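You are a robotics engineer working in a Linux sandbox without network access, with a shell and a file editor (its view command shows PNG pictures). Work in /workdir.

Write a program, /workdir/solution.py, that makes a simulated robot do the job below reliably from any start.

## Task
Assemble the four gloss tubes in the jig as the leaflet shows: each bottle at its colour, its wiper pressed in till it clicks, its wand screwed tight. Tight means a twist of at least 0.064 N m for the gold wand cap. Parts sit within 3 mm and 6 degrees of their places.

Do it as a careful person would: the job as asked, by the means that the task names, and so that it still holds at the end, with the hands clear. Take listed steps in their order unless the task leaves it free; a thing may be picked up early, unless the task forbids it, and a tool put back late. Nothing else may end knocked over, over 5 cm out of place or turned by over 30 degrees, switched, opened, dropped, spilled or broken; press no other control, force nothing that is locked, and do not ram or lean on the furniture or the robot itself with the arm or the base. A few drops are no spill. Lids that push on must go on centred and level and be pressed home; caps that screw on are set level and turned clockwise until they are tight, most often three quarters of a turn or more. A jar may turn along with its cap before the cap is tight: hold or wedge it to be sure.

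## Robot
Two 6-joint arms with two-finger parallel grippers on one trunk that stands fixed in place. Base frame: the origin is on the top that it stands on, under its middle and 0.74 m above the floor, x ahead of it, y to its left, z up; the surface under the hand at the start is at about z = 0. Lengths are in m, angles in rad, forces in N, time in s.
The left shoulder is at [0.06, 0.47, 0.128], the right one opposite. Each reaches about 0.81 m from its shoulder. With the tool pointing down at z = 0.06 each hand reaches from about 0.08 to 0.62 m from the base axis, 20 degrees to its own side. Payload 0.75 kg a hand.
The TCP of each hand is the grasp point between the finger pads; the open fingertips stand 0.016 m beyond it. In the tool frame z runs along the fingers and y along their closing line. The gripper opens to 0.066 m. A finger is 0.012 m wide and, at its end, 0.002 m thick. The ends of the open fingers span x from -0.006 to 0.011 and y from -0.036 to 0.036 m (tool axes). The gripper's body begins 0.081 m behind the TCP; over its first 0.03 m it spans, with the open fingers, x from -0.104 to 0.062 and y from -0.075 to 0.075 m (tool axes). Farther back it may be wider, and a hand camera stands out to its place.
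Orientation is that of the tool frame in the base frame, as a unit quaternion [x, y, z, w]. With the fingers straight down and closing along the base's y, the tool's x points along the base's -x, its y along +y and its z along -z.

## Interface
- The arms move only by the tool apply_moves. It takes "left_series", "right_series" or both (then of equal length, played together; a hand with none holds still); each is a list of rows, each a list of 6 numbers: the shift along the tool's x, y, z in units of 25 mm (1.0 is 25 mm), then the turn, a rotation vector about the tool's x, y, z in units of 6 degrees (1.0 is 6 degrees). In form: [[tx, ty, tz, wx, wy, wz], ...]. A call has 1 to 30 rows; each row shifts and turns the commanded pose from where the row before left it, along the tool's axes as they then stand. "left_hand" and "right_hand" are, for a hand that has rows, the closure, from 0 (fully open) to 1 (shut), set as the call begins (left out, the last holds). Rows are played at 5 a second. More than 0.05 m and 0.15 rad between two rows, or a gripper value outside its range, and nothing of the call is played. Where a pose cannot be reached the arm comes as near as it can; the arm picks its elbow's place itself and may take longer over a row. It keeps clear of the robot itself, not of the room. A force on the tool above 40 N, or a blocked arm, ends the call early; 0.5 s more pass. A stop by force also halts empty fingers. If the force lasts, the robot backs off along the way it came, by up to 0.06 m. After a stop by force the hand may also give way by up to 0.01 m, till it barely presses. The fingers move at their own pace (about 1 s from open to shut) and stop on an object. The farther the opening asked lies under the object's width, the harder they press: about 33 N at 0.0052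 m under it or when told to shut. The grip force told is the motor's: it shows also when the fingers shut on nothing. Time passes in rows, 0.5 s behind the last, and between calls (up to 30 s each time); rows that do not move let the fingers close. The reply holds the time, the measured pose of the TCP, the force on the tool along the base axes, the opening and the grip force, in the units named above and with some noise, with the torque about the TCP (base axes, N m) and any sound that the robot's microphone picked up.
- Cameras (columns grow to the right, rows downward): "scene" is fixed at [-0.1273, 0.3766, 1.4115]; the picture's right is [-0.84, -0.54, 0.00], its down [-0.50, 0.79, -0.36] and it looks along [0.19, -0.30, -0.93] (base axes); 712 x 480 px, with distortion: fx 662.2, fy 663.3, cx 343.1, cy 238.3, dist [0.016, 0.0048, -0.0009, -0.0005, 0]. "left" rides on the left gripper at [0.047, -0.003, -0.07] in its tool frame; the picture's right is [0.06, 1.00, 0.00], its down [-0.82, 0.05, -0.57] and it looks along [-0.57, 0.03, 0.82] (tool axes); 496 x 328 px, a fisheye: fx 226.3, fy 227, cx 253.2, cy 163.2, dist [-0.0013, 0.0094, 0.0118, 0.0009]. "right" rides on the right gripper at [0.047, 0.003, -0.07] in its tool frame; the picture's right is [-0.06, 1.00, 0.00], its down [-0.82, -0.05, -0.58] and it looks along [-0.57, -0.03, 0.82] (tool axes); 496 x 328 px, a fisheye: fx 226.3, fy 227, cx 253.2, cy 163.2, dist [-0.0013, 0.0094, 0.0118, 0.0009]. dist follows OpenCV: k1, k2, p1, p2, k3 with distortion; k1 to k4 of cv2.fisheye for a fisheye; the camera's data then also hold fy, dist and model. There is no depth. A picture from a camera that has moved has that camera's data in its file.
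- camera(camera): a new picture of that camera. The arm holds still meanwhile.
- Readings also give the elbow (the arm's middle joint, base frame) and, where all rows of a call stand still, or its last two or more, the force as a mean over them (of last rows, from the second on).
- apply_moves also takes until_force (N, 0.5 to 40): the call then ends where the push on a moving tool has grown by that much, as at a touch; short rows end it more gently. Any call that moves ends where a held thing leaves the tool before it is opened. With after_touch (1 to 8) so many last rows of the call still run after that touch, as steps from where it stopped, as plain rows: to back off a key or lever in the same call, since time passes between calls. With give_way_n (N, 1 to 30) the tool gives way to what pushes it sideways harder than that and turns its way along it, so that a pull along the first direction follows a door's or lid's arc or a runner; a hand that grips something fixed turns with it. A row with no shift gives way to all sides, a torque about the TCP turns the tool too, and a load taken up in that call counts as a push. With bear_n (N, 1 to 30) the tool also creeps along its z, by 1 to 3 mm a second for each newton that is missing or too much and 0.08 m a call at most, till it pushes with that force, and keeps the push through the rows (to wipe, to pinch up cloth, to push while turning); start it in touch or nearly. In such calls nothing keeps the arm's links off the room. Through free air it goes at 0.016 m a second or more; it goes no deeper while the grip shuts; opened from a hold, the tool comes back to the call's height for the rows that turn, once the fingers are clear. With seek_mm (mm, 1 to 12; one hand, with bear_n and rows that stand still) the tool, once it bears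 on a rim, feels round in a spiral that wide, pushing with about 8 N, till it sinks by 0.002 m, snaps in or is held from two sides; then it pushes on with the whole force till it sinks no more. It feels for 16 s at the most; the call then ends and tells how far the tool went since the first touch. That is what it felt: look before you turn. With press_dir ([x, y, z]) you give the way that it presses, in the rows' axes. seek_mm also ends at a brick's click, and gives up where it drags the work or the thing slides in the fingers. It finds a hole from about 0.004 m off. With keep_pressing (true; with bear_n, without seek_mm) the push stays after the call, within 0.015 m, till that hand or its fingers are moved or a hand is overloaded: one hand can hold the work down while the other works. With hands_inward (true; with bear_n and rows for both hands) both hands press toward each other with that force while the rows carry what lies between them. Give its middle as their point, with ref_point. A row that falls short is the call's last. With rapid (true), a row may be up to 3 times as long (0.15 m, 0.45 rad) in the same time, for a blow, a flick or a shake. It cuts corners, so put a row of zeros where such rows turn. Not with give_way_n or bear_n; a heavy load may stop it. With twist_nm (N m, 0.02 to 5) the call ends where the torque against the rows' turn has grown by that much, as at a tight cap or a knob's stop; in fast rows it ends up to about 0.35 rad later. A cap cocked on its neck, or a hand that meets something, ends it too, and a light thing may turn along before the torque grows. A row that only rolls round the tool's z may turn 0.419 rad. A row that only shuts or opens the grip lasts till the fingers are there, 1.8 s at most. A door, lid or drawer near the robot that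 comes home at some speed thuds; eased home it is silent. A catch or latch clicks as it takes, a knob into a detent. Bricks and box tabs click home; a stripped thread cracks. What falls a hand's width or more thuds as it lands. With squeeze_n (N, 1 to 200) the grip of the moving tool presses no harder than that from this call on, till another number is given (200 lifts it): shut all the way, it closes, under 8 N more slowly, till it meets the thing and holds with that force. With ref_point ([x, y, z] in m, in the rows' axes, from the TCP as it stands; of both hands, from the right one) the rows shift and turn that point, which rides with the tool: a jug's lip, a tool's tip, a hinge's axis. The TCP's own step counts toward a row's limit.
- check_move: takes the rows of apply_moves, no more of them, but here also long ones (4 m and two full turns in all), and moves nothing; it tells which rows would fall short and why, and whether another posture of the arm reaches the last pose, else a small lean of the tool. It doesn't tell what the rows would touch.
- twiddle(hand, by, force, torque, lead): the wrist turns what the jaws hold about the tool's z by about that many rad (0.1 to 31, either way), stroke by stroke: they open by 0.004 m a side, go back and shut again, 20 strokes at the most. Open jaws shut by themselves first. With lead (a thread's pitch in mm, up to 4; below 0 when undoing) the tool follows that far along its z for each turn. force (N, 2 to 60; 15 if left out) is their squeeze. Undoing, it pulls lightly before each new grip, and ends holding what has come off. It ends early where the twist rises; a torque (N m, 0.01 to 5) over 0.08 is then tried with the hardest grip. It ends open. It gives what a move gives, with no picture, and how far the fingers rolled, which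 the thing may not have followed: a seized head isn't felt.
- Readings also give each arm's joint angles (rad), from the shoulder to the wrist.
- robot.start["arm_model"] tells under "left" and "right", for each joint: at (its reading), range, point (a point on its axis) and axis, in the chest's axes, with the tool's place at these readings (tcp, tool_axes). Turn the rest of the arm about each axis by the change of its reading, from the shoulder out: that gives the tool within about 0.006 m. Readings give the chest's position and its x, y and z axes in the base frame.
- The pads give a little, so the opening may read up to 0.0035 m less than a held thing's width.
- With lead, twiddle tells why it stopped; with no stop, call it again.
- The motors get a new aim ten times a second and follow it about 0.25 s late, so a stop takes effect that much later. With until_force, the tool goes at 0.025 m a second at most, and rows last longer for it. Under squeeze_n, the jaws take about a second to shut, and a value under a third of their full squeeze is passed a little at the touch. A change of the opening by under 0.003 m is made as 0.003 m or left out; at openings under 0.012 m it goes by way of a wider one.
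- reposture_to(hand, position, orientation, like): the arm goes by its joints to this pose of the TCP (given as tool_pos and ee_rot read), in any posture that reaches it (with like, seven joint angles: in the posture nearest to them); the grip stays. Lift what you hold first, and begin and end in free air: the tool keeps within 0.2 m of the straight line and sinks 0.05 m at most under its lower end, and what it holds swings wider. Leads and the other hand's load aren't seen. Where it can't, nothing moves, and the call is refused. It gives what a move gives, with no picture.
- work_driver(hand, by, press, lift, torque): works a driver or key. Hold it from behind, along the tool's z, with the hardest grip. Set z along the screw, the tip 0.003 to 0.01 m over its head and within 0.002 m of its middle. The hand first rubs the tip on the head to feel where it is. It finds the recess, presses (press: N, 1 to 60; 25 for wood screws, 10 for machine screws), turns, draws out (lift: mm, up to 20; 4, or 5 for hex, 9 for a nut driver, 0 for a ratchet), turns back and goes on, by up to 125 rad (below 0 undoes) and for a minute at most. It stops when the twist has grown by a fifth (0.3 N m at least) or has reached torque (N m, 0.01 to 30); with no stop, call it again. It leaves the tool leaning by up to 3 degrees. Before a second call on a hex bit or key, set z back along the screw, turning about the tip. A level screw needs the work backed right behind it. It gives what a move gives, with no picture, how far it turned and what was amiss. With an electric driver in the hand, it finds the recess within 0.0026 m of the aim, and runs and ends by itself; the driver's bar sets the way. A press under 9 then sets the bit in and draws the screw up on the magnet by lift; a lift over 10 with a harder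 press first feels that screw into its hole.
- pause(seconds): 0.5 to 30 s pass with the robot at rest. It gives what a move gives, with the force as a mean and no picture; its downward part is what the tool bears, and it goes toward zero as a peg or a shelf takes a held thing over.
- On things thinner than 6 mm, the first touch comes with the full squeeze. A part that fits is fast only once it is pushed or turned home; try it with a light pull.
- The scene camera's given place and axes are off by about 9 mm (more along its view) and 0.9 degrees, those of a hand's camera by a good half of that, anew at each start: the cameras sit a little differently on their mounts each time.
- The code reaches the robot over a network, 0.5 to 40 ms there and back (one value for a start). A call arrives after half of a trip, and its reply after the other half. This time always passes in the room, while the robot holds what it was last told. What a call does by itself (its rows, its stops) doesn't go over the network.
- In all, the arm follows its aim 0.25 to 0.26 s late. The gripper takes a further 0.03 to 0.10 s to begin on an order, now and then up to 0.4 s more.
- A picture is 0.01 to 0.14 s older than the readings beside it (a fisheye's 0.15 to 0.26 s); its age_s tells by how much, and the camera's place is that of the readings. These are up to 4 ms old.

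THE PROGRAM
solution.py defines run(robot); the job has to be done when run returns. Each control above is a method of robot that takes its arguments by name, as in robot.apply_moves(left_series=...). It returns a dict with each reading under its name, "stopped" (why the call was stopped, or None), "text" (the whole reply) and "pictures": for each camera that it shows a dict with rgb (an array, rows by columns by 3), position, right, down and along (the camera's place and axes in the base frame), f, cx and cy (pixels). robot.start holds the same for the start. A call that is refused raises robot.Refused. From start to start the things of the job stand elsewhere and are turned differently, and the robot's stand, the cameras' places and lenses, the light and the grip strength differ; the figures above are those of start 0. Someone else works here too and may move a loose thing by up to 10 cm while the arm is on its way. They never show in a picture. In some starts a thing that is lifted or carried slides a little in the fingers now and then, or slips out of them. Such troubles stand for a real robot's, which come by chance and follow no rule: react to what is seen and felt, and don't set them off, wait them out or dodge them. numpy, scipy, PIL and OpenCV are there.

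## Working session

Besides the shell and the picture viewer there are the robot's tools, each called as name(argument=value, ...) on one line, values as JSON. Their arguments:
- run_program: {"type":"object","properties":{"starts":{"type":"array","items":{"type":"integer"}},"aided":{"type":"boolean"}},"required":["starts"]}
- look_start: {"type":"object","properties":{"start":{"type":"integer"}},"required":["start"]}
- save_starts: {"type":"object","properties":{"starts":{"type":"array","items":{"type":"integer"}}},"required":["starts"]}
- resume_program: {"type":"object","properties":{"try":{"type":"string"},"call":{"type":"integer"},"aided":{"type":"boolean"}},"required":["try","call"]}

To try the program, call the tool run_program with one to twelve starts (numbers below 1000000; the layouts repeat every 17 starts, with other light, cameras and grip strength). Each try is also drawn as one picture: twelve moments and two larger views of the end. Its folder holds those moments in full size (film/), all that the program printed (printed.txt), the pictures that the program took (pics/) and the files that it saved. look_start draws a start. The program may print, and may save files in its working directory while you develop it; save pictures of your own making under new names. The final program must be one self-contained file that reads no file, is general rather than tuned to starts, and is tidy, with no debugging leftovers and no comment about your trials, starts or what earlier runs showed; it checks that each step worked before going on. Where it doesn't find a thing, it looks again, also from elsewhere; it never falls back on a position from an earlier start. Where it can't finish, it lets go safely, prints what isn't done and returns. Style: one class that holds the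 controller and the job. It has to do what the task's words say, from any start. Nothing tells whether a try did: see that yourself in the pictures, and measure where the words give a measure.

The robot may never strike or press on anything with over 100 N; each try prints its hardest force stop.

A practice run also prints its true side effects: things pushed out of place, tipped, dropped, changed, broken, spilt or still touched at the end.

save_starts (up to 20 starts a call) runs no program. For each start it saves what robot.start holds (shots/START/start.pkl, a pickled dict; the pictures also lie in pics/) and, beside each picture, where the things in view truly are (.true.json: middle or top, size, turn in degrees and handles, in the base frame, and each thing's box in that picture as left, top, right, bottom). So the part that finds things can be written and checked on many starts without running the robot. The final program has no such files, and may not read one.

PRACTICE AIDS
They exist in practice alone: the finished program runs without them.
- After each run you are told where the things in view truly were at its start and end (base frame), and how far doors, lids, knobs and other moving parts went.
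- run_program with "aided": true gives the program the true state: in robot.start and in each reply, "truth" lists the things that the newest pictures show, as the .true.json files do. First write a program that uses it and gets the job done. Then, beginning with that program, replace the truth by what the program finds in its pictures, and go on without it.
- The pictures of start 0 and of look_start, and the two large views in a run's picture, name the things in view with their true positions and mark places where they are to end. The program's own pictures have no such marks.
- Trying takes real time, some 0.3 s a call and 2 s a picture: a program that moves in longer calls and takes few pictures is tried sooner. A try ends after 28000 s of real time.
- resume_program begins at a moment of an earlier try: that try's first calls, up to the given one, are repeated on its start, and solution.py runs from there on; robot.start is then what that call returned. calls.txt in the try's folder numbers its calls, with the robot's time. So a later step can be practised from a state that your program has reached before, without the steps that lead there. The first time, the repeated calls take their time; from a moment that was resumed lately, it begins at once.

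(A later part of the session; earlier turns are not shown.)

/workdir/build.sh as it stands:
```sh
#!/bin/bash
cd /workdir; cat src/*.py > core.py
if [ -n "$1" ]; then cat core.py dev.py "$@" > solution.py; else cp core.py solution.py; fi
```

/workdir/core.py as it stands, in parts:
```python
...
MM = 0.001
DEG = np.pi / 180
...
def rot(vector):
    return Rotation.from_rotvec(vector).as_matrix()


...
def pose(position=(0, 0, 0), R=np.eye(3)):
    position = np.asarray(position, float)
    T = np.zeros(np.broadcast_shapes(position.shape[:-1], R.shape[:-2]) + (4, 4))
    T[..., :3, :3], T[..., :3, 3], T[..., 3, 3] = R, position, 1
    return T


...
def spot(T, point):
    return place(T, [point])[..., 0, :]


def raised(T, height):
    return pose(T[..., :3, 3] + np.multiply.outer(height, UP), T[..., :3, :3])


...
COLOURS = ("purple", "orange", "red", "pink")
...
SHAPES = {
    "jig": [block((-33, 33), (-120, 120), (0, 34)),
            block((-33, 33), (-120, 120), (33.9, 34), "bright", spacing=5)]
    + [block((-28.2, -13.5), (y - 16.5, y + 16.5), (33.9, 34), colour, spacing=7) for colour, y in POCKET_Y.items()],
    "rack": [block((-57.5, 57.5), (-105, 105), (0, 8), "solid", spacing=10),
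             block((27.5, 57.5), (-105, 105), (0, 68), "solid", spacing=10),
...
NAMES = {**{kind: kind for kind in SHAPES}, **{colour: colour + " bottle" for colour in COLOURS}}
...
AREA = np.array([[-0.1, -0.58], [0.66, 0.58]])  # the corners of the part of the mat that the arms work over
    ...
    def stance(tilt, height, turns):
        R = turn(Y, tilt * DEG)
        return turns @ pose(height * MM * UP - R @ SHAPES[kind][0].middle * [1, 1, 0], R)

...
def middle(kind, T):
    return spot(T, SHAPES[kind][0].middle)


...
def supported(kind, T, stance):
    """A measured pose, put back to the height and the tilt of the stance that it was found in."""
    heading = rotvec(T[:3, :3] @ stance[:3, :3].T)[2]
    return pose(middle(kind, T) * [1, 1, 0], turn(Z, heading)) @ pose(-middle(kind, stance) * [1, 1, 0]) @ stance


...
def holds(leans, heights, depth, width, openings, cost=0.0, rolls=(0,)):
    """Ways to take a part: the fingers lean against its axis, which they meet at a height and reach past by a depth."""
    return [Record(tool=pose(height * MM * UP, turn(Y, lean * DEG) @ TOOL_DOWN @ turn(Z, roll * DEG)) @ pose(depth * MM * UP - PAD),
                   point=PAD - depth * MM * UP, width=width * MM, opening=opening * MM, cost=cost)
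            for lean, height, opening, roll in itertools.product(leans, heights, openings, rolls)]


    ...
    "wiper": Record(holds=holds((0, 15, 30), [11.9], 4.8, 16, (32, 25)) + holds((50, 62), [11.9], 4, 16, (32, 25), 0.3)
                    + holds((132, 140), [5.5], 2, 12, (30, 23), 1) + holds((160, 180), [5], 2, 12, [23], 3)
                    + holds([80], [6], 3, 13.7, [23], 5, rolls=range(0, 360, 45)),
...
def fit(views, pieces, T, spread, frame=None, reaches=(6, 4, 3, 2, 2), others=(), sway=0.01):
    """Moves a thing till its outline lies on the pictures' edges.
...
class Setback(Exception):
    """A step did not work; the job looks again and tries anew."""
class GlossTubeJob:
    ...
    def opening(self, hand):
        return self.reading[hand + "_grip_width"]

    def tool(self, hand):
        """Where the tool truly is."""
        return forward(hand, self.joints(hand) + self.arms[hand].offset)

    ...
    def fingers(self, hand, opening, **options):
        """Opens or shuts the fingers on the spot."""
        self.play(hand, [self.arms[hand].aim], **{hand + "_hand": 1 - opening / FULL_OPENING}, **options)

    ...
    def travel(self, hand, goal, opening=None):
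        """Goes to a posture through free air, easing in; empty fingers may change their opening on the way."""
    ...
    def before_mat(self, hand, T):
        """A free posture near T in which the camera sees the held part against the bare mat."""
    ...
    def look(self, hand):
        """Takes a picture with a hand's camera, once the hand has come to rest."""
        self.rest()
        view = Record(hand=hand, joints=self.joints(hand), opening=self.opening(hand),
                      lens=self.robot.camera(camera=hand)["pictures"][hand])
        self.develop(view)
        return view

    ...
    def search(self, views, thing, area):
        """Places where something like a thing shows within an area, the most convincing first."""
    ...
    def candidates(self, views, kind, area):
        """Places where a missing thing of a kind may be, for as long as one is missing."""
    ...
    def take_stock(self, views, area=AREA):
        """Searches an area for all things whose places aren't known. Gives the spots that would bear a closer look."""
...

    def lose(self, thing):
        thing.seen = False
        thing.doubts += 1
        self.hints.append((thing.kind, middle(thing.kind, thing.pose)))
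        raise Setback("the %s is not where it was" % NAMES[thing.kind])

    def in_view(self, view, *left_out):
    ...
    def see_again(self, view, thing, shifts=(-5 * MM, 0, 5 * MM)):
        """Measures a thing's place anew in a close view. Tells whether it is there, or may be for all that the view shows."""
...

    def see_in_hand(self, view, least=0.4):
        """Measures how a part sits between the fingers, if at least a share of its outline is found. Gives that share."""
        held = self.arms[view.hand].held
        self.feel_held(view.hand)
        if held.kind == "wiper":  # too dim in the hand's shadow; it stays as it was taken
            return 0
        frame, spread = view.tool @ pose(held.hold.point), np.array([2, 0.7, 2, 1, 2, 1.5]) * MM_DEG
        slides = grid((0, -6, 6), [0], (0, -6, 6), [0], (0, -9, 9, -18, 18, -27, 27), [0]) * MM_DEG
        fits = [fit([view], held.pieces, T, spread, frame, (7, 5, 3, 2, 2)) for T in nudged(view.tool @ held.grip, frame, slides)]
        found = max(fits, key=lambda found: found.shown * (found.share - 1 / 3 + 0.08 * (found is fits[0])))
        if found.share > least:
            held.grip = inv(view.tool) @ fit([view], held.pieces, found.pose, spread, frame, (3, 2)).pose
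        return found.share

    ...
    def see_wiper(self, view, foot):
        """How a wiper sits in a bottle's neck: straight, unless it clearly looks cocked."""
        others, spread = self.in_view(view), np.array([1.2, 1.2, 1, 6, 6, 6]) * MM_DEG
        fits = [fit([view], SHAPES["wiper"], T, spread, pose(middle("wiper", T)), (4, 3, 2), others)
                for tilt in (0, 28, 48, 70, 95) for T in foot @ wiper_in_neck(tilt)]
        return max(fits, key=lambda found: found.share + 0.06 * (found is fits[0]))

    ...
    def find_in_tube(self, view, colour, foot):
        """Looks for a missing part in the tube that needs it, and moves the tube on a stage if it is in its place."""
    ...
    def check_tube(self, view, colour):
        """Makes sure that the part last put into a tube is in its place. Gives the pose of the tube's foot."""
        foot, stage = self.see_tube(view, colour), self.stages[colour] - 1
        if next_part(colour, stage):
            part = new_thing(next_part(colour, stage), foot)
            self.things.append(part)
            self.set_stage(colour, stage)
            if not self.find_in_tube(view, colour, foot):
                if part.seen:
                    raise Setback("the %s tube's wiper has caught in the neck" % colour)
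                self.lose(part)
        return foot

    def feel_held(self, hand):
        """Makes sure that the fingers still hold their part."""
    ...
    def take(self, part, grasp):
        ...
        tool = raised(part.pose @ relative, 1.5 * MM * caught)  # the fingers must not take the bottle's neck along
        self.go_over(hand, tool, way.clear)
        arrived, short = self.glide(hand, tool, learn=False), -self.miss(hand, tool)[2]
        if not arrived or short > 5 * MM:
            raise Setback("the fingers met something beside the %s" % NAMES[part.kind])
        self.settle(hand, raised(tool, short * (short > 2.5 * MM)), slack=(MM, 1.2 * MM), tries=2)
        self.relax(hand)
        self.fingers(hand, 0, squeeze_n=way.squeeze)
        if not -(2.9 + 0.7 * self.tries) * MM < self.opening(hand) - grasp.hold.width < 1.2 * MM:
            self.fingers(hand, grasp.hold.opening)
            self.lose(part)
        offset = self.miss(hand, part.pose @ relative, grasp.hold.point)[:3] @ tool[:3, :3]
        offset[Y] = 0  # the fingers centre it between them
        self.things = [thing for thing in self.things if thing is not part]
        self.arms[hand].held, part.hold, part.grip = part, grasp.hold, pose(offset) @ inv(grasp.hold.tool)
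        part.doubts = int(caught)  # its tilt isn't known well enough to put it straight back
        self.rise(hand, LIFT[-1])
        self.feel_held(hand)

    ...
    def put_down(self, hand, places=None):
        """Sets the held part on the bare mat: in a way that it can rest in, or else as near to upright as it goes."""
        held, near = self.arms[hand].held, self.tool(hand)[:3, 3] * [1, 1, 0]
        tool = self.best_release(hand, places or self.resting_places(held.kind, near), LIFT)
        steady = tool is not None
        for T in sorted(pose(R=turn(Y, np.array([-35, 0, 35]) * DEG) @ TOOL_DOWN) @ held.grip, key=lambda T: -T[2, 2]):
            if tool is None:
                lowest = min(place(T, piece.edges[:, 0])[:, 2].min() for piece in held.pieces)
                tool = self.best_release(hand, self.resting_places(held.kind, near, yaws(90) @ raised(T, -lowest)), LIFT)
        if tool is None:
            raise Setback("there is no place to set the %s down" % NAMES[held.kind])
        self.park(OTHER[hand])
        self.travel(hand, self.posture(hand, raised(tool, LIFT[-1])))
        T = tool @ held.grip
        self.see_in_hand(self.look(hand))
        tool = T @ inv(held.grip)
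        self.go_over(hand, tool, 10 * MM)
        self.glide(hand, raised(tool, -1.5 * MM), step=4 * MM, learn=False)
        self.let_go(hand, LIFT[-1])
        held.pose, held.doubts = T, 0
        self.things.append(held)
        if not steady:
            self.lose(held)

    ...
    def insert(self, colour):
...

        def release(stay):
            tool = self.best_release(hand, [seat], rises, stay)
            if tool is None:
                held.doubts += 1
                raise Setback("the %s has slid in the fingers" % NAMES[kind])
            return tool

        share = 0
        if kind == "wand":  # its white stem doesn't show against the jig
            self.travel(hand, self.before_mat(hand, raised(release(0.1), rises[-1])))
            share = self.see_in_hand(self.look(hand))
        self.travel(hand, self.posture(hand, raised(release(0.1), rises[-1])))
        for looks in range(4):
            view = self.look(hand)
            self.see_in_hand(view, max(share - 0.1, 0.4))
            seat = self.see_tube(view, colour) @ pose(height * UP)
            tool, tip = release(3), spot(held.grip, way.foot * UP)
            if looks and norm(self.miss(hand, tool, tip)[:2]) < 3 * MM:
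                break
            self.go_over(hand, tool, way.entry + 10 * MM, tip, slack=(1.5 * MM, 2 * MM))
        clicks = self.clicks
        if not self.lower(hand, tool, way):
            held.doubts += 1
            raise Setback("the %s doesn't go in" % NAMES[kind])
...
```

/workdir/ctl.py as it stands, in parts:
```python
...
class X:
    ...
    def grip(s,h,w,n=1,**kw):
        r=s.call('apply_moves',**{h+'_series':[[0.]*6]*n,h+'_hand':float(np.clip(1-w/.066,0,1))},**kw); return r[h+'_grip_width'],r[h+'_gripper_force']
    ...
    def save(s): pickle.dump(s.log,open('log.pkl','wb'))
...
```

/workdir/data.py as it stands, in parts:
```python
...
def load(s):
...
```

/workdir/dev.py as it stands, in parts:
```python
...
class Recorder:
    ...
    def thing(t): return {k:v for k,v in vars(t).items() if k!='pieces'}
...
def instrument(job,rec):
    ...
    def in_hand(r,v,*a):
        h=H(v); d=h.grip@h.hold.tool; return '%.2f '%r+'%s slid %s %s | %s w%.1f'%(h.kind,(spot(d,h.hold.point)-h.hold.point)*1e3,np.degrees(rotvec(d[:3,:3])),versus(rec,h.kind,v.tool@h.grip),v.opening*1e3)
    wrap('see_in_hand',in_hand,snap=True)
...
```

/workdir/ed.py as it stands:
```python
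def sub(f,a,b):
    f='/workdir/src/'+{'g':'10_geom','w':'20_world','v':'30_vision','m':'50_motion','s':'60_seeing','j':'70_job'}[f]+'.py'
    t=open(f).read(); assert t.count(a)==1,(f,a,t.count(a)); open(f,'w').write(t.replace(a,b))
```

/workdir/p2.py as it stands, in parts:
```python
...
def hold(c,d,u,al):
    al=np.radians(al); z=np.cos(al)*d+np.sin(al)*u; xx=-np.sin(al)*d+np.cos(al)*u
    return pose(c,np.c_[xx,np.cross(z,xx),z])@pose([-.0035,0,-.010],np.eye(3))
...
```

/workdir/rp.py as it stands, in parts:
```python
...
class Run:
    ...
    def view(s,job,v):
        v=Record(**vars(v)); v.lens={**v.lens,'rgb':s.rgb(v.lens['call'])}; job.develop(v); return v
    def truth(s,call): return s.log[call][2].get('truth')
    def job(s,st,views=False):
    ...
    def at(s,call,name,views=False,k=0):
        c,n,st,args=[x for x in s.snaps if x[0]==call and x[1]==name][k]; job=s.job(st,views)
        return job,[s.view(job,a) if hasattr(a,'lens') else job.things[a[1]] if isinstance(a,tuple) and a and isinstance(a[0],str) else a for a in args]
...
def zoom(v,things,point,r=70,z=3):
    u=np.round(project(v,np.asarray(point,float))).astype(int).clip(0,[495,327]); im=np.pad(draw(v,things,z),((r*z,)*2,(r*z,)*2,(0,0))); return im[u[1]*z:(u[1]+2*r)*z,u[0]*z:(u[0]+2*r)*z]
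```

```bash
cd /workdir; cat vz.py; cat > a2.py <<'E'
from rp import *
rows=[]
for run,calls in (('017_start54',(627,630,634,637)),('017_start47',(177,181,228))):
    R=Run(run); ims=[]
    for c in calls:
        job,(v,*_)=R.at(c,'see_in_hand'); h=job.arms[v.hand].held; g0=h.grip.copy()
        s=job.see_in_hand(v,*_); T=v.tool@h.grip
        ims.append(zoom(v,[(h.pieces,T)],spot(v.tool@g0,[0,0,0.0 if h.kind=='wand' else .04]),r=65,z=3))
    while len(ims)<4: ims.append(0*ims[0])
    rows.append(np.hstack(ims))
R=Run('017_start52'); ims=[]
job,(v,*a)=R.at(402,'see_wiper'); f=job.see_wiper(v,a[0]); p=middle('wiper',f.pose)
ims+= [zoom(v,[],p,r=39,z=5),zoom(v,[(SHAPES['wiper'],f.pose)],p,r=39,z=5),zoom(v,[(SHAPES['wiper'],raised(a[0],.063))],p,r=39,z=5)]
job,(v,t,*a)=R.at(406,'see_again'); job.see_again(v,t); ims.append(zoom(v,[(t.pieces,t.pose)],p,r=39,z=5))
rows.append(np.hstack(ims))
Image.fromarray(np.vstack(rows)).save('viz/a.png')
E
OMP_NUM_THREADS=1 python a2.py
```

```text
import numpy as np, cv2, importlib, data, util
from core import *
np.set_printoptions(precision=2,suppress=True,linewidth=200)
def draw(view,things,z=2,box=None):
    im=cv2.resize(np.clip(view.lens['rgb']*(0.6+0.4*view.clear[...,None]/ONE),0,255).astype('u1'),None,fx=z,fy=z,interpolation=cv2.INTER_CUBIC)
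    for pieces,T in things:
        for u in outline(view,pieces,T)[1]: cv2.circle(im,tuple(np.round(((u+.5)*z-.5)*8).astype(int).tolist()),6,(255,255,0),-1,cv2.LINE_AA,3)
    return im
def rq(h,r): return inverse(h,pose(r[h+'_tool_pos'],Rotation.from_quat(r[h+'_ee_rot']).as_matrix()))
def pq(h,p): return inverse(h,pose(p['position'],Rotation.from_matrix(np.array([p['right'],p['down'],p['along']]).T).as_matrix())@inv(CAMERA_MOUNT[h]))
import pickle
def calibrated(s,truthjig=True):
    from t6 import root
    C=pickle.load(open(f'viz/cal{s}.pkl','rb')); st,V,T=data.load(s); Jt=[t for t in T if 'jig' in t['name']][0]; J=pose([*Jt['centre'][:2],0]); views=[]
    A,_=pickle.load(open(f'viz/bun{s}.pkl','rb'))
    for h in SIDE:
        M,ff,b,L=C[h]; O=[(q,P,f,root(inv(inv(f.known+np.eye(6))+np.diag(np.array([.3*MM]*3+[.06*DEG]*3)**2)))) for q,P,f in L if f and f.share>.7 and f.shown>100]
        def res(x):
            r=[]
            for q,P,f,W in O:
                T=P@inv(forward(h,q+x[:6])@M@pose(x[6:9],rot(x[9:12])))@J; r.append(W@np.r_[T[:3,3]-f.pose[:3,3],rotvec(T[:3,:3]@f.pose[:3,:3].T)])
            return np.concatenate(r+[x[:6]/np.array([.02,.02,.02,.06,.03,.06]),root(ff.known+np.diag(np.array([5*MM]*3+[.35*DEG]*3)**-2))@x[6:12]])
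        if truthjig: x=least_squares(res,np.zeros(12),x_scale=.01,loss='soft_l1').x; off,M=x[:6],M@pose(x[6:9],rot(x[9:12]))
        else: off,M=A[h]
        for (hh,p,r,t) in [v for v in V if v[0]==h]:
            v=Record(**picture_of(p,b)); v.pose=forward(h,rq(h,r)+off)@M; v.clear=clear_pixels(v,M,.066); v.hand=h; views.append(v)
    return views,T
def tpose(T,key):
    t=[t for t in T if key in t['name']][0]; return pose([*t['centre'][:2],0],turn(Z,(t['yaw']+90)*DEG))
CAL3={'left':([-.0042,-.0059,.0071,.027,-.0139,-.0619],[4.2,1.2,-3.5]),'right':([.0203,.0043,-.0076,-.0492,0,-.0723],[5.6,-2.2,-5.7])}
def old_views(run):
    P=util.pics(run,('left','right')); out=[]
    bal={h:MAT_COLOUR/mat_colour([p for p in P if p['name']==h]) for h in {p['name'] for p in P}}
    for p in P:
        h=p['name']; v=Record(**picture_of(p,bal[h])); M=pose(np.array(CAL3[h][1])*MM)@CAMERA_MOUNT[h]; v.tool=forward(h,rq(h,p['read'])+CAL3[h][0]); v.pose=v.tool@M; v.clear=clear_pixels(v,M,p['read'][h+'_grip_width']); v.truth=p['truth']; out.append(v)
    return out
def crop(v,k,T,r=45,z=4,pieces=None):
    u=np.round(project(v,middle(k,T))).astype(int).clip(0,[495,327]); im=np.pad(draw(v,[(pieces or SHAPES[k],T)],z),((r*z,)*2,(r*z,)*2,(0,0))); return im[u[1]*z:(u[1]+2*r)*z,u[0]*z:(u[0]+2*r)*z]Traceback (most recent call last):
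  File "/workdir/a2.py", line 7, in <module>
    s=job.see_in_hand(v,*_); T=v.tool@h.grip
  File "/workdir/core.py", line 1224, in see_in_hand
    if found.share > least:
       ^^^^^^^^^^^^^^^^^^^
TypeError: '>' not supported between instances of 'float' and 'NoneType'
```

View /workdir/viz/a.png

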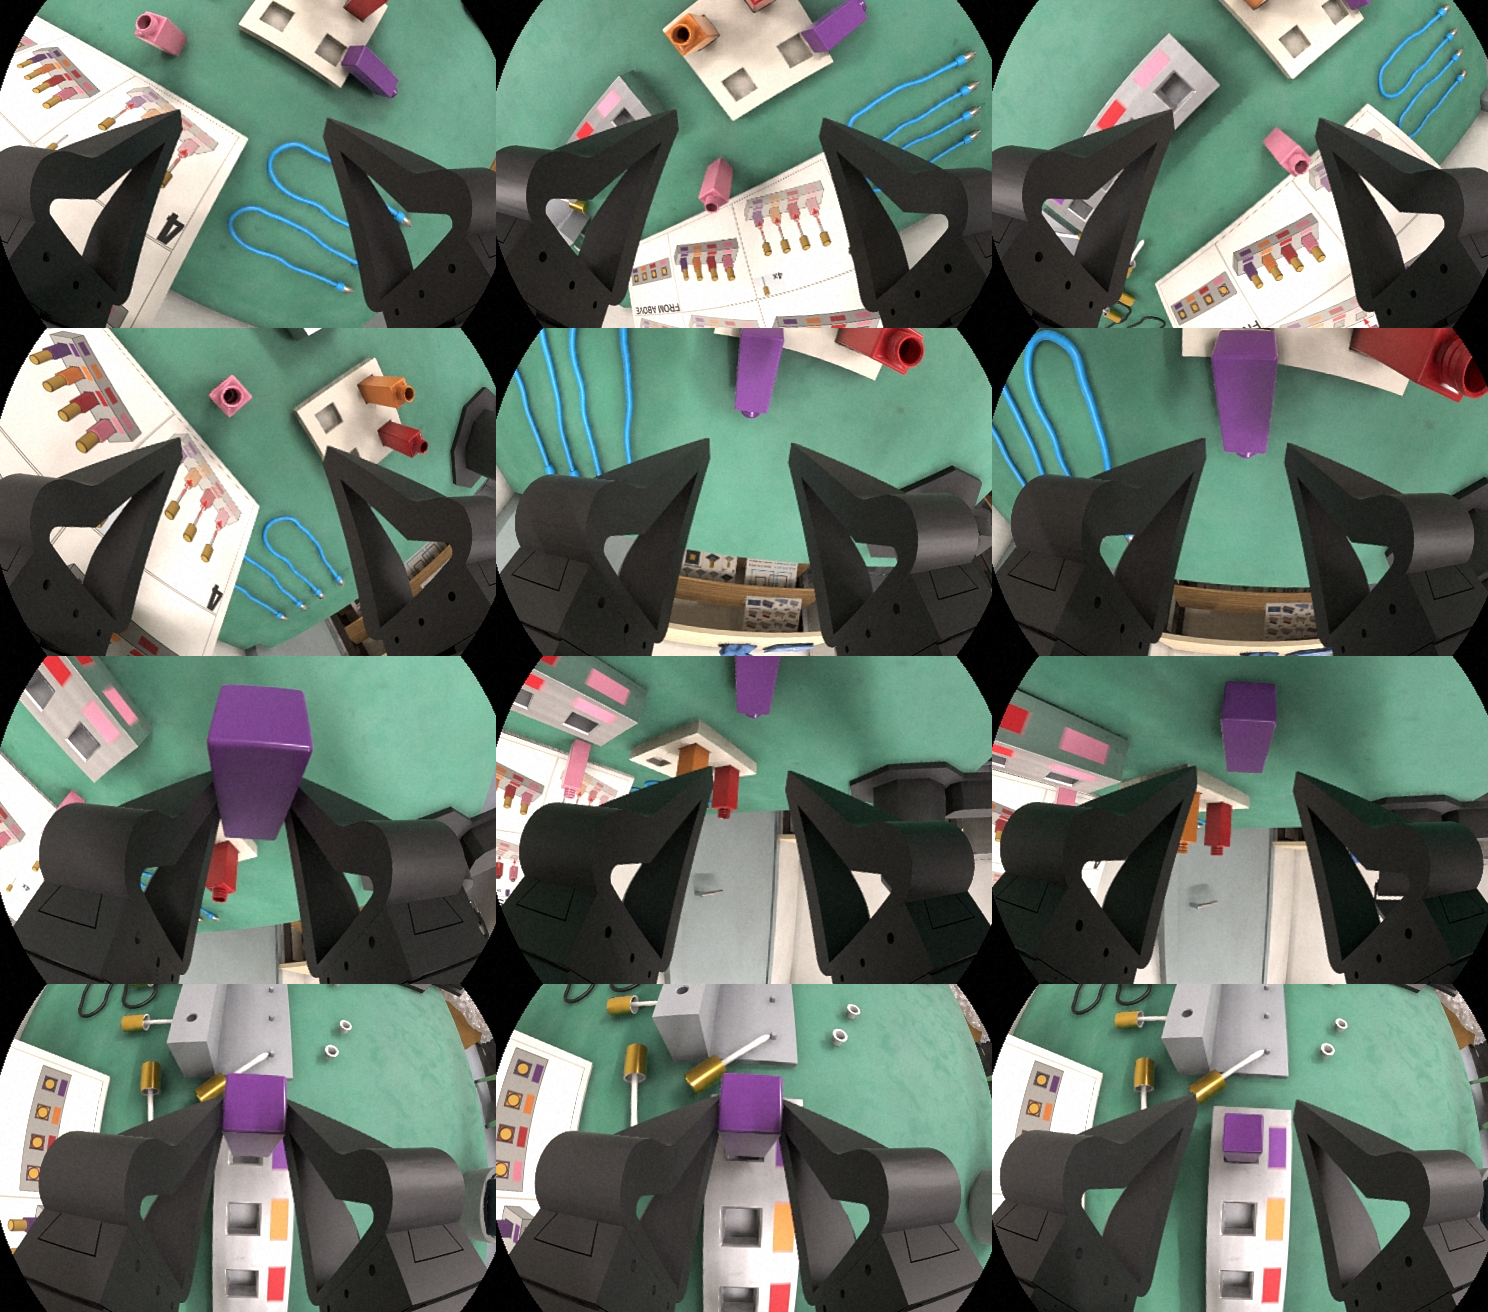

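```bash
cd /workdir; sed -i 's/job.see_in_hand(v,\*_)/job.see_in_hand(v)/' a2.py; OMP_NUM_THREADS=1 python a2.py && echo ok
```

```text
ok
```

View /workdir/viz/a.png

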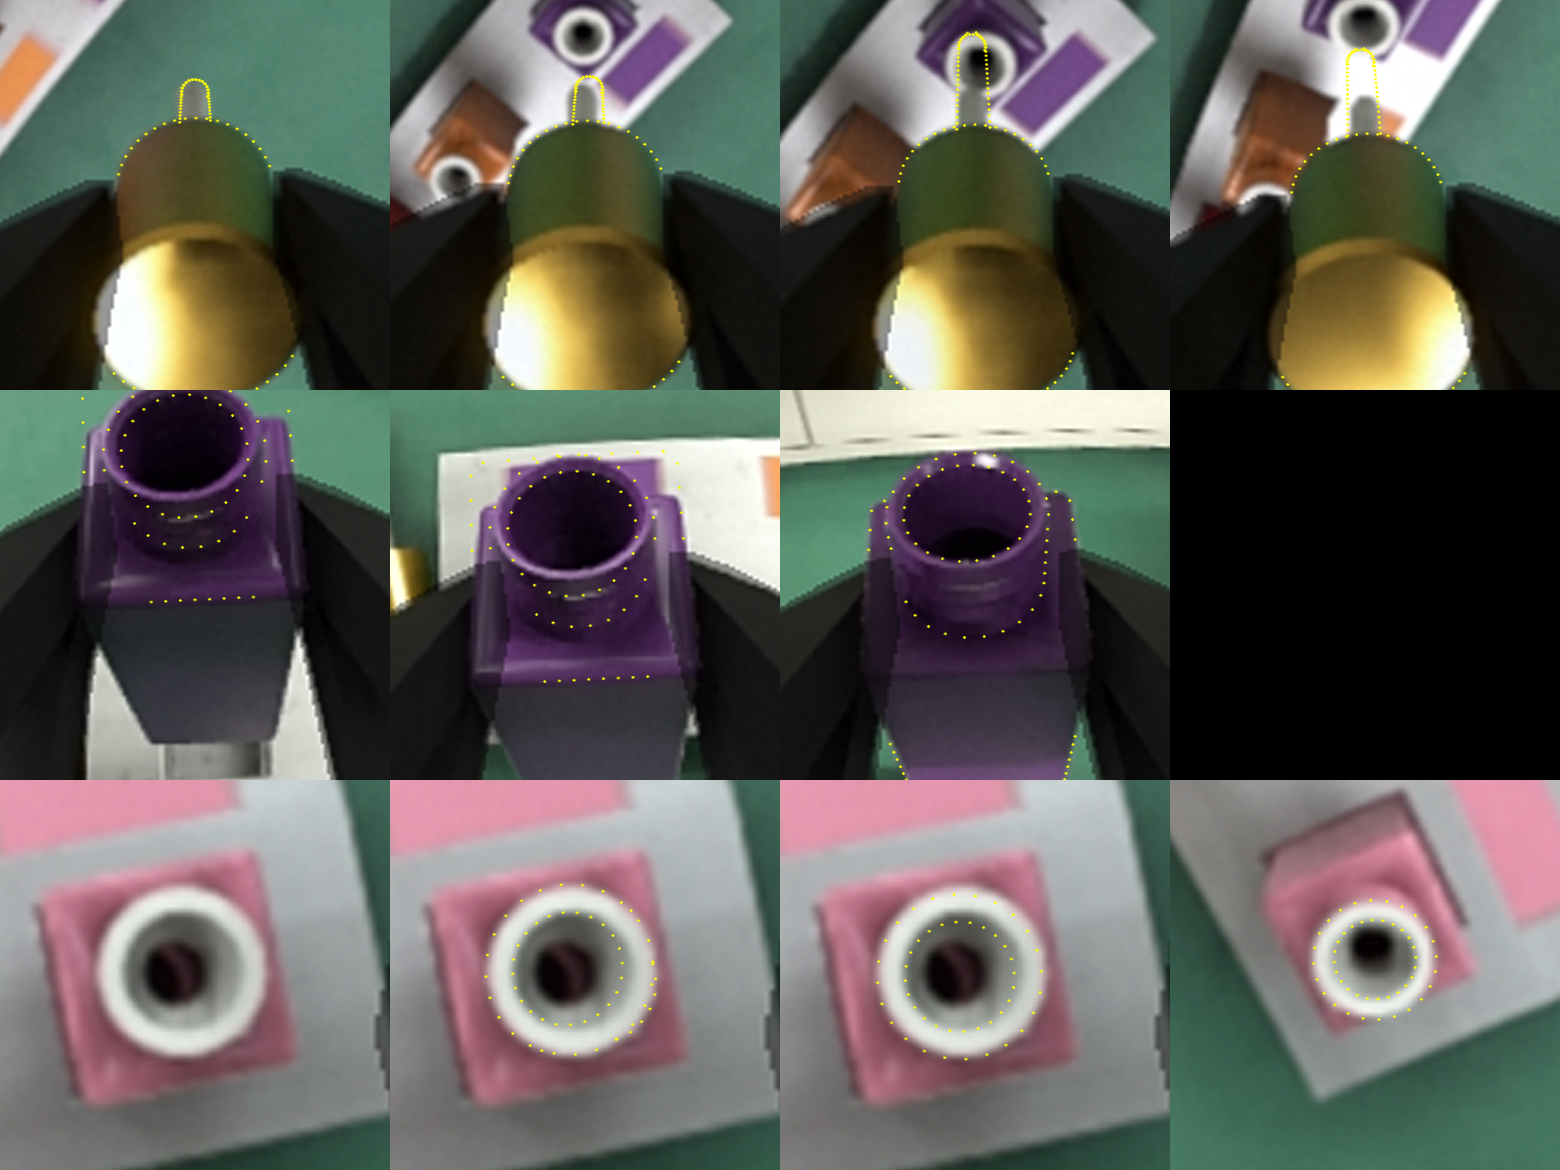

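```bash
cd /workdir; cat > a3.py <<'E'
import glob,re,numpy as np
for f in sorted(glob.glob('runs/01[67]_start*/dev.txt')):
    last=None
    for l in open(f):
        if 'fingers 0 ->' in l: last=0
        m=re.search(r'see_in_hand ([\d.]+) (\w+) slid \[(.*?)\] \[(.*?)\] \| err \[(.*?)\] tilt (\d+)/(\d+)',l)
        if m and m[2]!='wiper':
            a=np.array(m[4].split(),float); d=abs(int(m[6])-int(m[7]))
            if abs(a[1]-last)>3 or d>3 or float(m[1])<.45: print(f[5:16],re.sub(' +',' ',l.strip())[:150])
            last=a[1]
E
python a3.py
```

```text
016_start36 565 776 242 see_in_hand 0.89 wand slid [-0.4 0.2 -0.5] [0. 3.7 0.1] | err [ 1.7 1.2 -1. ] tilt 3/3 w20.9 sh 0.93/88 last 0.91/88 n64
016_start38 572 778 246 see_in_hand 0.92 wand slid [-1.6 0. -0. ] [ 0.1 -4.1 0.3] | err [-1.9 4.5 -1.4] tilt 5/5 w20.8 sh 0.94/95 last 0.92/93 n64
016_start42 648 946 354 see_in_hand 0.69 wand slid [ 3.1 -0.4 -2.6] [0.2 7.8 1.1] | err [-3.5 -2. -0.2] tilt 82/86 w4.6 sh 0.69/64 last 0.66/65 n64
016_start42 675 988 368 see_in_hand 0.40 wand slid [ 0.6 0.1 -1.8] [0.1 0.2 0.3] | err [-5.2 -0.7 -2.1] tilt 0/0 w20.9 sh 0.47/33 last 0.35/36 n63
016_start43 434 595 172 see_in_hand 0.41 wand slid [-1.3 0.1 1. ] [ 0.1 -0.9 0.5] | err [ 2.7 1.2 -0.5] tilt 0/1 w20.9 sh 0.53/27 last 0.23/71 n63
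016_start43 489 682 196 see_in_hand 0.42 wand slid [-0.2 0. 0.7] [-0. -0.5 0. ] | err [ 2.5 0.3 -0.7] tilt 0/1 w20.9 sh 0.50/25 last 0.28/66 n63
016_start43 551 776 221 see_in_hand 0.40 wand slid [-1.3 0.1 0.9] [0. 0.3 0.5] | err [ 2.3 1. -1.3] tilt 0/0 w20.9 sh 0.54/27 last 0.27/61 n63
017_start44 141 227 139 see_in_hand 0.42 purple slid [-1.6 -0.3 -5.8] [-0.8 20.7 0.2] | err [-0.3 -8.2 3.7] tilt 69/110 yaw 0.3 w23.2 sh 0.42/94 last 0.42/94 n64
017_start44 165 258 143 see_in_hand 0.26 purple slid [0.3 0. 1. ] [0. 0. 0.] | err [6.7 1.4 9.9] tilt 0/179 yaw 0.8 w23.2 sh 0.26/65 last 0.10/68 n63
017_start44 168 263 145 see_in_hand 0.30 purple slid [0.3 0. 1. ] [0. 0. 0.] | err [ 5.9 0.3 10.8] tilt 0/179 yaw 1.2 w23.2 sh 0.30/68 last 0.07/68 n63
017_start45 659 1040 414 see_in_hand 0.41 wand slid [-1.3 0.2 -0.5] [ 0. -0.2 0.3] | err [ 3.1 0.9 -0.7] tilt 0/1 w20.7 sh 0.55/23 last 0.19/58 n63
017_start45 662 1047 419 see_in_hand 0.42 wand slid [-1.3 0.2 -0.5] [ 0. -0.2 0.3] | err [ 2.8 1.2 -1. ] tilt 0/0 w20.7 sh 0.57/28 last 0.30/38 n63
017_start45 695 1120 452 see_in_hand 0.90 wand slid [ 4.8 0.2 -5.6] [0. 3.4 0.1] | err [3.7 1. 1.7] tilt 87/87 w20.7 sh 0.90/118 last 0.87/118 n64
017_start46 773 1226 637 see_in_hand 0.89 wand slid [-1.3 0.1 -2. ] [0.2 3.4 0.7] | err [-2.8 0.6 -0.9] tilt 3/3 w20.9 sh 0.91/91 last 0.90/91 n64
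017_start47 177 271 134 see_in_hand 0.49 purple slid [ 4. -0.1 5.3] [-0. 23.9 -0.2] | err [-13.9 -0.6 1.6] tilt 24/1 yaw 0.4 w23.2 sh 0.51/71 last 0.51/71 n64
017_start47 181 277 136 see_in_hand 0.45 purple slid [ 4.5 -0.4 4.3] [-0.4 23.8 -0.6] | err [-13.5 -0.9 -2.6] tilt 1/24 yaw 0.1 w23.2 sh 0.45/70 last 0.41/70 n64
017_start47 228 323 140 see_in_hand 0.72 purple slid [-0.7 -0.1 -0.8] [-0.2 -1.3 -0. ] | err [-1.3 -0.1 -1.1] tilt 25/25 yaw 0.3 w23.0 sh 0.73/102 last 0.73/102 n
017_start48 266 389 176 see_in_hand 0.71 red slid [ 3.2 -0.3 -4.2] [ -0.5 -15.8 1.8] | err [-5.8 2.8 -0.5] tilt 105/105 yaw -6.2 w23.1 sh 0.76/53 last 0.76/53 n64
017_start48 1043 1845 884 see_in_hand 0.75 wand slid [ 1.2 -0.2 -2.4] [-0. 3.7 0.6] | err [-2. -0.3 1.2] tilt 86/86 w4.0 sh 0.82/98 last 0.77/101 n64
017_start49 686 1075 489 see_in_hand 0.95 wand slid [-1.2 0.1 -7.1] [0.1 6.3 1.7] | err [ 4.3 -3.1 0.4] tilt 84/85 w20.0 sh 0.95/111 last 0.95/111 n64
017_start54 634 989 588 see_in_hand 0.54 wand slid [-5.9 -0.4 5.4] [-0.3 12.7 0. ] | err [ 2.9 -3.2 -4.4] tilt 11/3 w20.8 sh 0.81/27 last 0.51/105 n64
017_start54 637 996 592 see_in_hand 0.53 wand slid [-5.6 -0.1 5.3] [ 0.8 11.3 -0.5] | err [ 3.1 -2.2 -5.4] tilt 2/13 w20.8 sh 0.78/32 last 0.56/102 n64
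017_start54 723 1117 635 see_in_hand 0.64 wand slid [ 0.9 -0.1 -0.7] [ -0.2 -17.2 -0.5] | err [ 0.9 -2.5 0.5] tilt 17/18 w20.8 sh 0.64/117 last 0.63/118 n64
```

```bash
cd /workdir; cat > a4.py <<'E'
from rp import *
import collections
out=[]
for d in sorted(glob.glob('runs/01[67]_start*')):
    log=pickle.load(open(d+'/log.pkl','rb')); prev=log[0][2]; L=[]
    for i,(n,kw,r,_) in enumerate(log[1:],1):
        if n=='apply_moves':
            h='left' if 'left_series' in kw else 'right'; rows=np.array(kw[h+'_series'])
            T=pose(prev[h+'_tool_pos'],Rotation.from_quat(prev[h+'_ee_rot']).as_matrix()); z=[];ln=[]
            for row in rows: T=T@pose(row[:3]*.025,rot(row[3:]*6*DEG)); z.append(T[2,3]); ln.append(np.degrees(np.arccos(-T[2,2])))
            held=prev[h+'_gripper_force']>5 and r[h+'_gripper_force']>5
            if max(z)>(.28 if held else .45): L.append('%d%s:%.2f/%.0f'%(i,'H' if held else '',max(z),max(ln)))
        if 'left_tool_pos' in r: prev=r
    print(d[5:],' '.join(L))
E
OMP_NUM_THREADS=1 timeout 550 python a4.py
python - <<'E'
import glob,re,numpy as np
S={}
for f in sorted(glob.glob('/workdir/runs/01[67]_start*/dev.txt')):
    for l in open(f):
        m=re.search(r'see_in_hand ([\d.]+) (\w+) slid',l)
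        if m and m[2]!='wiper': S.setdefault(m[2],[]).append(float(m[1]))
for k,v in S.items(): print(k,len(v),np.percentile(v,[0,2,5,10,25,50,75]))
E
```

```text
016_start34 
016_start35 699H:0.32/71 742H:0.30/68 845H:0.32/73
016_start36 
016_start37 328H:0.34/36 355H:0.30/36 442H:0.32/68 517H:0.34/65
016_start38 314H:0.34/34 348H:0.29/34 506H:0.31/66 570H:0.33/64
016_start39 292H:0.36/29
016_start40 
016_start41 595H:0.34/68
016_start42 278H:0.28/21
016_start43 307H:0.52/52
017_start44 858H:0.29/62
017_start45 339H:0.32/9 391:0.49/56 407H:0.32/44 563H:0.31/59 564H:0.34/64
017_start46 494H:0.34/65
017_start47 
017_start48 427H:0.29/29 464H:0.64/78 465:0.58/66 466:0.53/59 467:0.50/53 961H:0.29/68
017_start49 470H:0.28/75
017_start50 768H:0.31/65
017_start52 541H:0.33/71 588H:0.31/68 631H:0.28/66
017_start54 531H:0.36/40 711H:0.31/67
017_start59 
purple 45 [0.26   0.2952 0.426  0.55   0.7    0.72   0.75  ]
orange 42 [0.57  0.57  0.622 0.67  0.69  0.74  0.76 ]
red 42 [0.54   0.54   0.5405 0.571  0.6    0.74   0.7975]
pink 40 [0.49   0.568  0.5995 0.629  0.6575 0.7    0.72  ]
wand 274 [0.4    0.4338 0.5065 0.553  0.66   0.775  0.89  ]
```

```bash
cd /workdir; cat ed.py; cat > e_1.py <<'E'
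from ed import sub
sub('g','''def supported(kind, T, stance):
    """A measured pose, put back to the height and the tilt of the stance that it was found in."""
''','''def supported(kind, T, stance):
    """A measured pose, put back to the height and the tilt of the stance that it was found in, unless it is propped up."""
    if kind in COLOURS and stance[2, 2] < 0.7 and abs(T[2, 2] - stance[2, 2]) > 8 * DEG:
        return T
''') if 0 else None
sub('w','''    """A measured pose, put back to the height and the tilt of the stance that it was found in."""
''','''    """A measured pose, put back to the height and the tilt of the stance that it was found in, unless it lies propped up."""
    if kind != "wiper" and abs(stance[2, 2]) < 0.1 and abs(T[2, 2]) > np.sin(9 * DEG):
        return T
''')
sub('s','''            least, spots = {"wiper": 0.17, "wand": 0.14}.get(kind, 0.055) * 0.85 ** min(self.tries, 3), []
            for found, centre in self.candidates(views, kind, area):
                cluttered = norm(self.clutter - centre[:2], axis=1).min(initial=1) < 6 * MM
                if found.worth > (0.3 if cluttered else least):
''','''            spots = []
            for found, centre in self.candidates(views, kind, area):
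                least = 0.17 if kind == "wiper" else 0.14 if kind == "wand" or found.pose[2, 2] < 0.7 else 0.055
                cluttered = norm(self.clutter - centre[:2], axis=1).min(initial=1) < 6 * MM
                if found.worth > (0.3 if cluttered else least * 0.85 ** min(self.tries, 3)):
''')
E
python e_1.py; ./build.sh; cat > a5.py <<'E'
from rp import *
import sys,time
def true_of(R,c,kind):
    key={'wand':'wand cap','wiper':'wiper'}.get(kind,kind+' gloss')
    for k in range(c,0,-1):
        L=[t for t in R.truth(k) or [] if key in t['name']]
        if L: return L
for run,c in [('017_start44',122),('017_start48',190),('017_start48',239),('017_start47',127),('017_start45',None),('017_start46',182),('017_start50',None),('017_start54',None)]:
    R=Run(run); C=R.calls('take_stock'); c=c if c in C else C[1]
    job,a=R.at(c,'take_stock',views=True); t0=time.time()
    lost=[t for t in job.things if not t.seen]; 
    views=job.views[-4:] if len(a)>1 else job.views
    for t in lost:
        print(run,c,t.kind,'search',[(round(f.worth,2),np.round(middle(t.kind,f.pose)*1e3),round(np.degrees(np.arccos(f.pose[2,2])))) for f in job.search(views,t,*(a[1:] or [AREA]))[:2]])
    job.take_stock(views,*a[1:])
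    for t in lost:
        print('   ->',t.seen,spot(t.pose,[0,0,.0365])*1e3,np.degrees(np.arccos(t.pose[2,2])).round(),'true',[(np.array(x['centre'])*1e3,x['tilt']) for x in true_of(R,c,t.kind)],'%.0fs'%(time.time()-t0))
E
OMP_NUM_THREADS=1 timeout 550 python a5.py
```

```text
def sub(f,a,b):
    f='/workdir/src/'+{'g':'10_geom','w':'20_world','v':'30_vision','m':'50_motion','s':'60_seeing','j':'70_job'}[f]+'.py'
    t=open(f).read(); assert t.count(a)==1,(f,a,t.count(a)); open(f,'w').write(t.replace(a,b))
017_start44 122 purple search [(np.float32(0.06), array([369., 348.,  12.]), 90), (np.float32(0.05), array([369., 329.,  28.]), 90)]
   -> True [366.5  347.59  16.56] 110.0 true [(array([363., 345.,  20.]), 110)] 6s
017_start48 190 red search [(np.float32(0.02), array([169., 409.,  12.]), 90), (np.float32(0.02), array([164., 383.,  28.]), 90)]
   -> False [223.79 266.79 147.07] 1.0 true [(array([188., 414.,  20.]), 106)] 6s
017_start48 239 red search [(np.float32(0.35), array([185., 409.,  15.]), 101), (np.float32(0.13), array([181., 419.,  12.]), 90)]
   -> True [183.1  413.75  14.  ] 101.0 true [(array([188., 414.,  20.]), 106)] 10s
017_start47 127 purple search [(np.float32(0.29), array([343., 151.,  12.]), 90), (np.float32(0.12), array([345., 141.,  12.]), 90)]
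   -> True [344.   145.87  12.  ] 90.0 true [(array([345., 146.,  12.]), 90)] 2s
017_start45 194 red search [(np.float32(0.21), array([ 86., 131.,  12.]), 90), (np.float32(0.05), array([ 78., 125.,  12.]), 80)]
   -> True [ 81.59 127.58  12.  ] 90.0 true [(array([ 78., 127.,  12.]), 90)] 2s
017_start46 120 purple search [(np.float32(0.17), array([316., 296.,  37.]), 0), (np.float32(0.02), array([312., 292.,  47.]), 0)]
   -> True [316.28 296.08  42.5 ] 0.0 true [(array([320., 295.,  43.]), 0)] 3s
017_start50 167 orange search [(np.float32(0.22), array([139.,  74.,  12.]), 90), (np.float32(0.1), array([136.,  64.,  12.]), 90)]
   -> True [137.26  68.23  12.  ] 90.0 true [(array([134.,  70.,  12.]), 90)] 2s
017_start54 155 orange search [(np.float32(0.21), array([280., 216.,  31.]), 0), (np.float32(0.06), array([274., 230.,  12.]), 90)]
   -> True [280.49 216.21  36.5 ] 0.0 true [(array([279., 216.,  37.]), 0)] 1s
```

```bash
cd /workdir; cat > e_2.py <<'E'
from ed import sub
sub('s','''    def see_in_hand(self, view, least=0.4):
        """Measures how a part sits between the fingers, if at least a share of its outline is found. Gives that share."""
        held = self.arms[view.hand].held
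        self.feel_held(view.hand)
        if held.kind == "wiper":  # too dim in the hand's shadow; it stays as it was taken
            return 0
''','''    def see_in_hand(self, view, before_mat=False):
        """Measures how a part sits between the fingers. Tells False if it seems to have turned but doesn't show clearly."""
        held = self.arms[view.hand].held
        self.feel_held(view.hand)
        if held.kind == "wiper":  # too dim in the hand's shadow; it stays as it was taken
            return True
''')
sub('s','''        if found.share > least:
            held.grip = inv(view.tool) @ fit([view], held.pieces, found.pose, spread, frame, (3, 2)).pose
        return found.share
''','''        if found.share > (0.55 if held.kind in COLOURS else 0.4 if before_mat else 0.6):
            held.grip = inv(view.tool) @ fit([view], held.pieces, found.pose, spread, frame, (3, 2)).pose
            return True
        return found.pose[:3, 2] @ (view.tool @ held.grip)[:3, 2] > np.cos(5 * DEG)
''')
sub('j','''        self.see_in_hand(self.look(hand))
        tool = T @ inv(held.grip)
''','''        self.see_in_hand(self.look(hand), before_mat=True)
        tool = T @ inv(held.grip)
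''')
sub('j','''        share = 0
        if kind == "wand":  # its white stem doesn't show against the jig
            self.travel(hand, self.before_mat(hand, raised(release(0.1), rises[-1])))
            share = self.see_in_hand(self.look(hand))
''','''        if kind == "wand" or self.tries:  # a wand's white stem hardly shows against the jig
            self.travel(hand, self.before_mat(hand, raised(release(0.1), rises[-1])))
            self.see_in_hand(self.look(hand), before_mat=True)
''')
sub('j','''            self.see_in_hand(view, max(share - 0.1, 0.4))
''','''            if not self.see_in_hand(view) and not self.tries:
                raise Setback("the %s may have slid in the fingers" % NAMES[kind])
''')
sub('s','''            if not self.find_in_tube(view, colour, foot):
                if part.seen:
                    raise Setback("the %s tube's wiper has caught in the neck" % colour)
                self.lose(part)
''','''            if not self.find_in_tube(view, colour, foot):
                self.lose(part, "doesn't show straight in the %s tube" % colour)
''')
sub('s','''    def lose(self, thing):
''','''    def lose(self, thing, trouble="is not where it was"):
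''')
sub('s','''        raise Setback("the %s is not where it was" % NAMES[thing.kind])
''','''        raise Setback("the %s %s" % (NAMES[thing.kind], trouble))
''')
sub('j','''        if not -(2.9 + 0.7 * self.tries) * MM < self.opening(hand) - grasp.hold.width < 1.2 * MM:
            self.fingers(hand, grasp.hold.opening)
            self.lose(part)
''','''        if abs(self.opening(hand) + 0.85 * MM - grasp.hold.width) > (2.05 + 0.8 * min(self.tries, 3)) * MM:  # the pads give
            self.fingers(hand, grasp.hold.opening)
            self.lose(part, "is not between the fingers")
''')
sub('w','holds((132, 140), [5.5], 2, 12, (30, 23), 1)','holds((132, 140), [4.7], 2, 12, (30, 23), 1)')
E
python e_2.py; ./build.sh; sed -i "s/return '%.2f '%r+/return '%s '%r+/" dev.py; cat > a6.py <<'E'
from rp import *
import sys,time,core
for d in sorted(glob.glob('runs/01[67]_start*')):
    R=Run(d[5:]); c=R.calls('take_stock')[0]
    job,a=R.at(c,'take_stock',views=True)
    old=R.job([x for x in R.snaps if x[1]=='advance'][0][2])
    for t,o in zip(job.things,old.things):
        if t.kind!='wand': t.pose,t.seen=o.pose,o.seen
    job.take_stock(job.views)
    tr={}
    for k in range(c+1):
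        for t in R.truth(k) or []:
            if 'wand cap' in t['name']: tr[t['name']]=t
    s=''
    for t in job.things:
        if t.kind=='wand':
            if not t.seen: s+=' MISSING'; continue
            p=spot(t.pose,[0,0,-.0125]); x=min(tr.values(),key=lambda x:norm(x['centre']-p)); o=min((o for o in old.things if o.kind=='wand' and o.seen),key=lambda o:norm(o.pose[:3,3]-t.pose[:3,3]))
            a1,a0=np.degrees(np.arccos([t.pose[2,2],o.pose[2,2]]))
            if abs(a1-a0)>1 or abs(a1-x['tilt'])>4: s+=' new %.0f old %.0f true %.0f dz %.1f/%.1f |'%(a1,a0,x['tilt'],(p[2]-x['centre'][2])*1e3,(spot(o.pose,[0,0,-.0125])[2]-x['centre'][2])*1e3)
    print(d[5:],s,flush=True)
E
OMP_NUM_THREADS=1 timeout 570 python a6.py
```

```text
016_start34 
016_start35 
016_start36 
016_start37  new 0 old 90 true 1 dz -0.5/-45.0 | new 90 old 90 true 1 dz -45.0/-45.0 | new 90 old 90 true 1 dz -45.0/-45.0 | new 90 old 90 true 1 dz -45.0/-45.0 |
016_start38 
016_start39 
016_start40 
016_start41 
016_start42 
016_start43 
017_start44 
017_start45 
017_start46 
017_start47 
017_start48 
017_start49 
017_start50 
017_start52 
017_start54  new 90 old 90 true 1 dz -45.0/-45.0 | new 90 old 90 true 1 dz -45.0/-45.0 | new 90 old 90 true 1 dz -45.0/-45.0 |
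017_start59 
```

```bash
cd /workdir; cat > a7.py <<'E'
from rp import *
import sys
n=0
for d in sorted(glob.glob('runs/%s_start*'%sys.argv[1])):
    R=Run(d[5:]); s=''
    for c in R.calls('see_in_hand'):
        st=[x for x in R.snaps if x[0]==c and x[1]=='see_in_hand'][0][2]
        h=[a['held'] for a in st['arms'].values() if a['held']][0]
        if h['kind']=='wiper' or c not in R.calls('see_tube'): continue
        if h['kind']=='wand' and h['hold'].tool[2,2]>-.9: continue
        job,(v,*_)=R.at(c,'see_in_hand'); n+=1
        if not job.see_in_hand(v): s+=' %d %s;'%(c,h['kind'])
    print(d[5:],s,n,flush=True)
E
OMP_NUM_THREADS=1 timeout 570 python a7.py '01[67]'
```

```text
016_start34  8
016_start35  16
016_start36  24
016_start37  32
016_start38  40
016_start39  48
016_start40  56
016_start41  64
016_start42  72
016_start43  80
017_start44  165 purple; 168 purple; 88
017_start45  96
017_start46  104
017_start47  177 purple; 115
017_start48  123
017_start49  131
017_start50  139
017_start52  147
017_start54  634 wand; 158
017_start59  166
```

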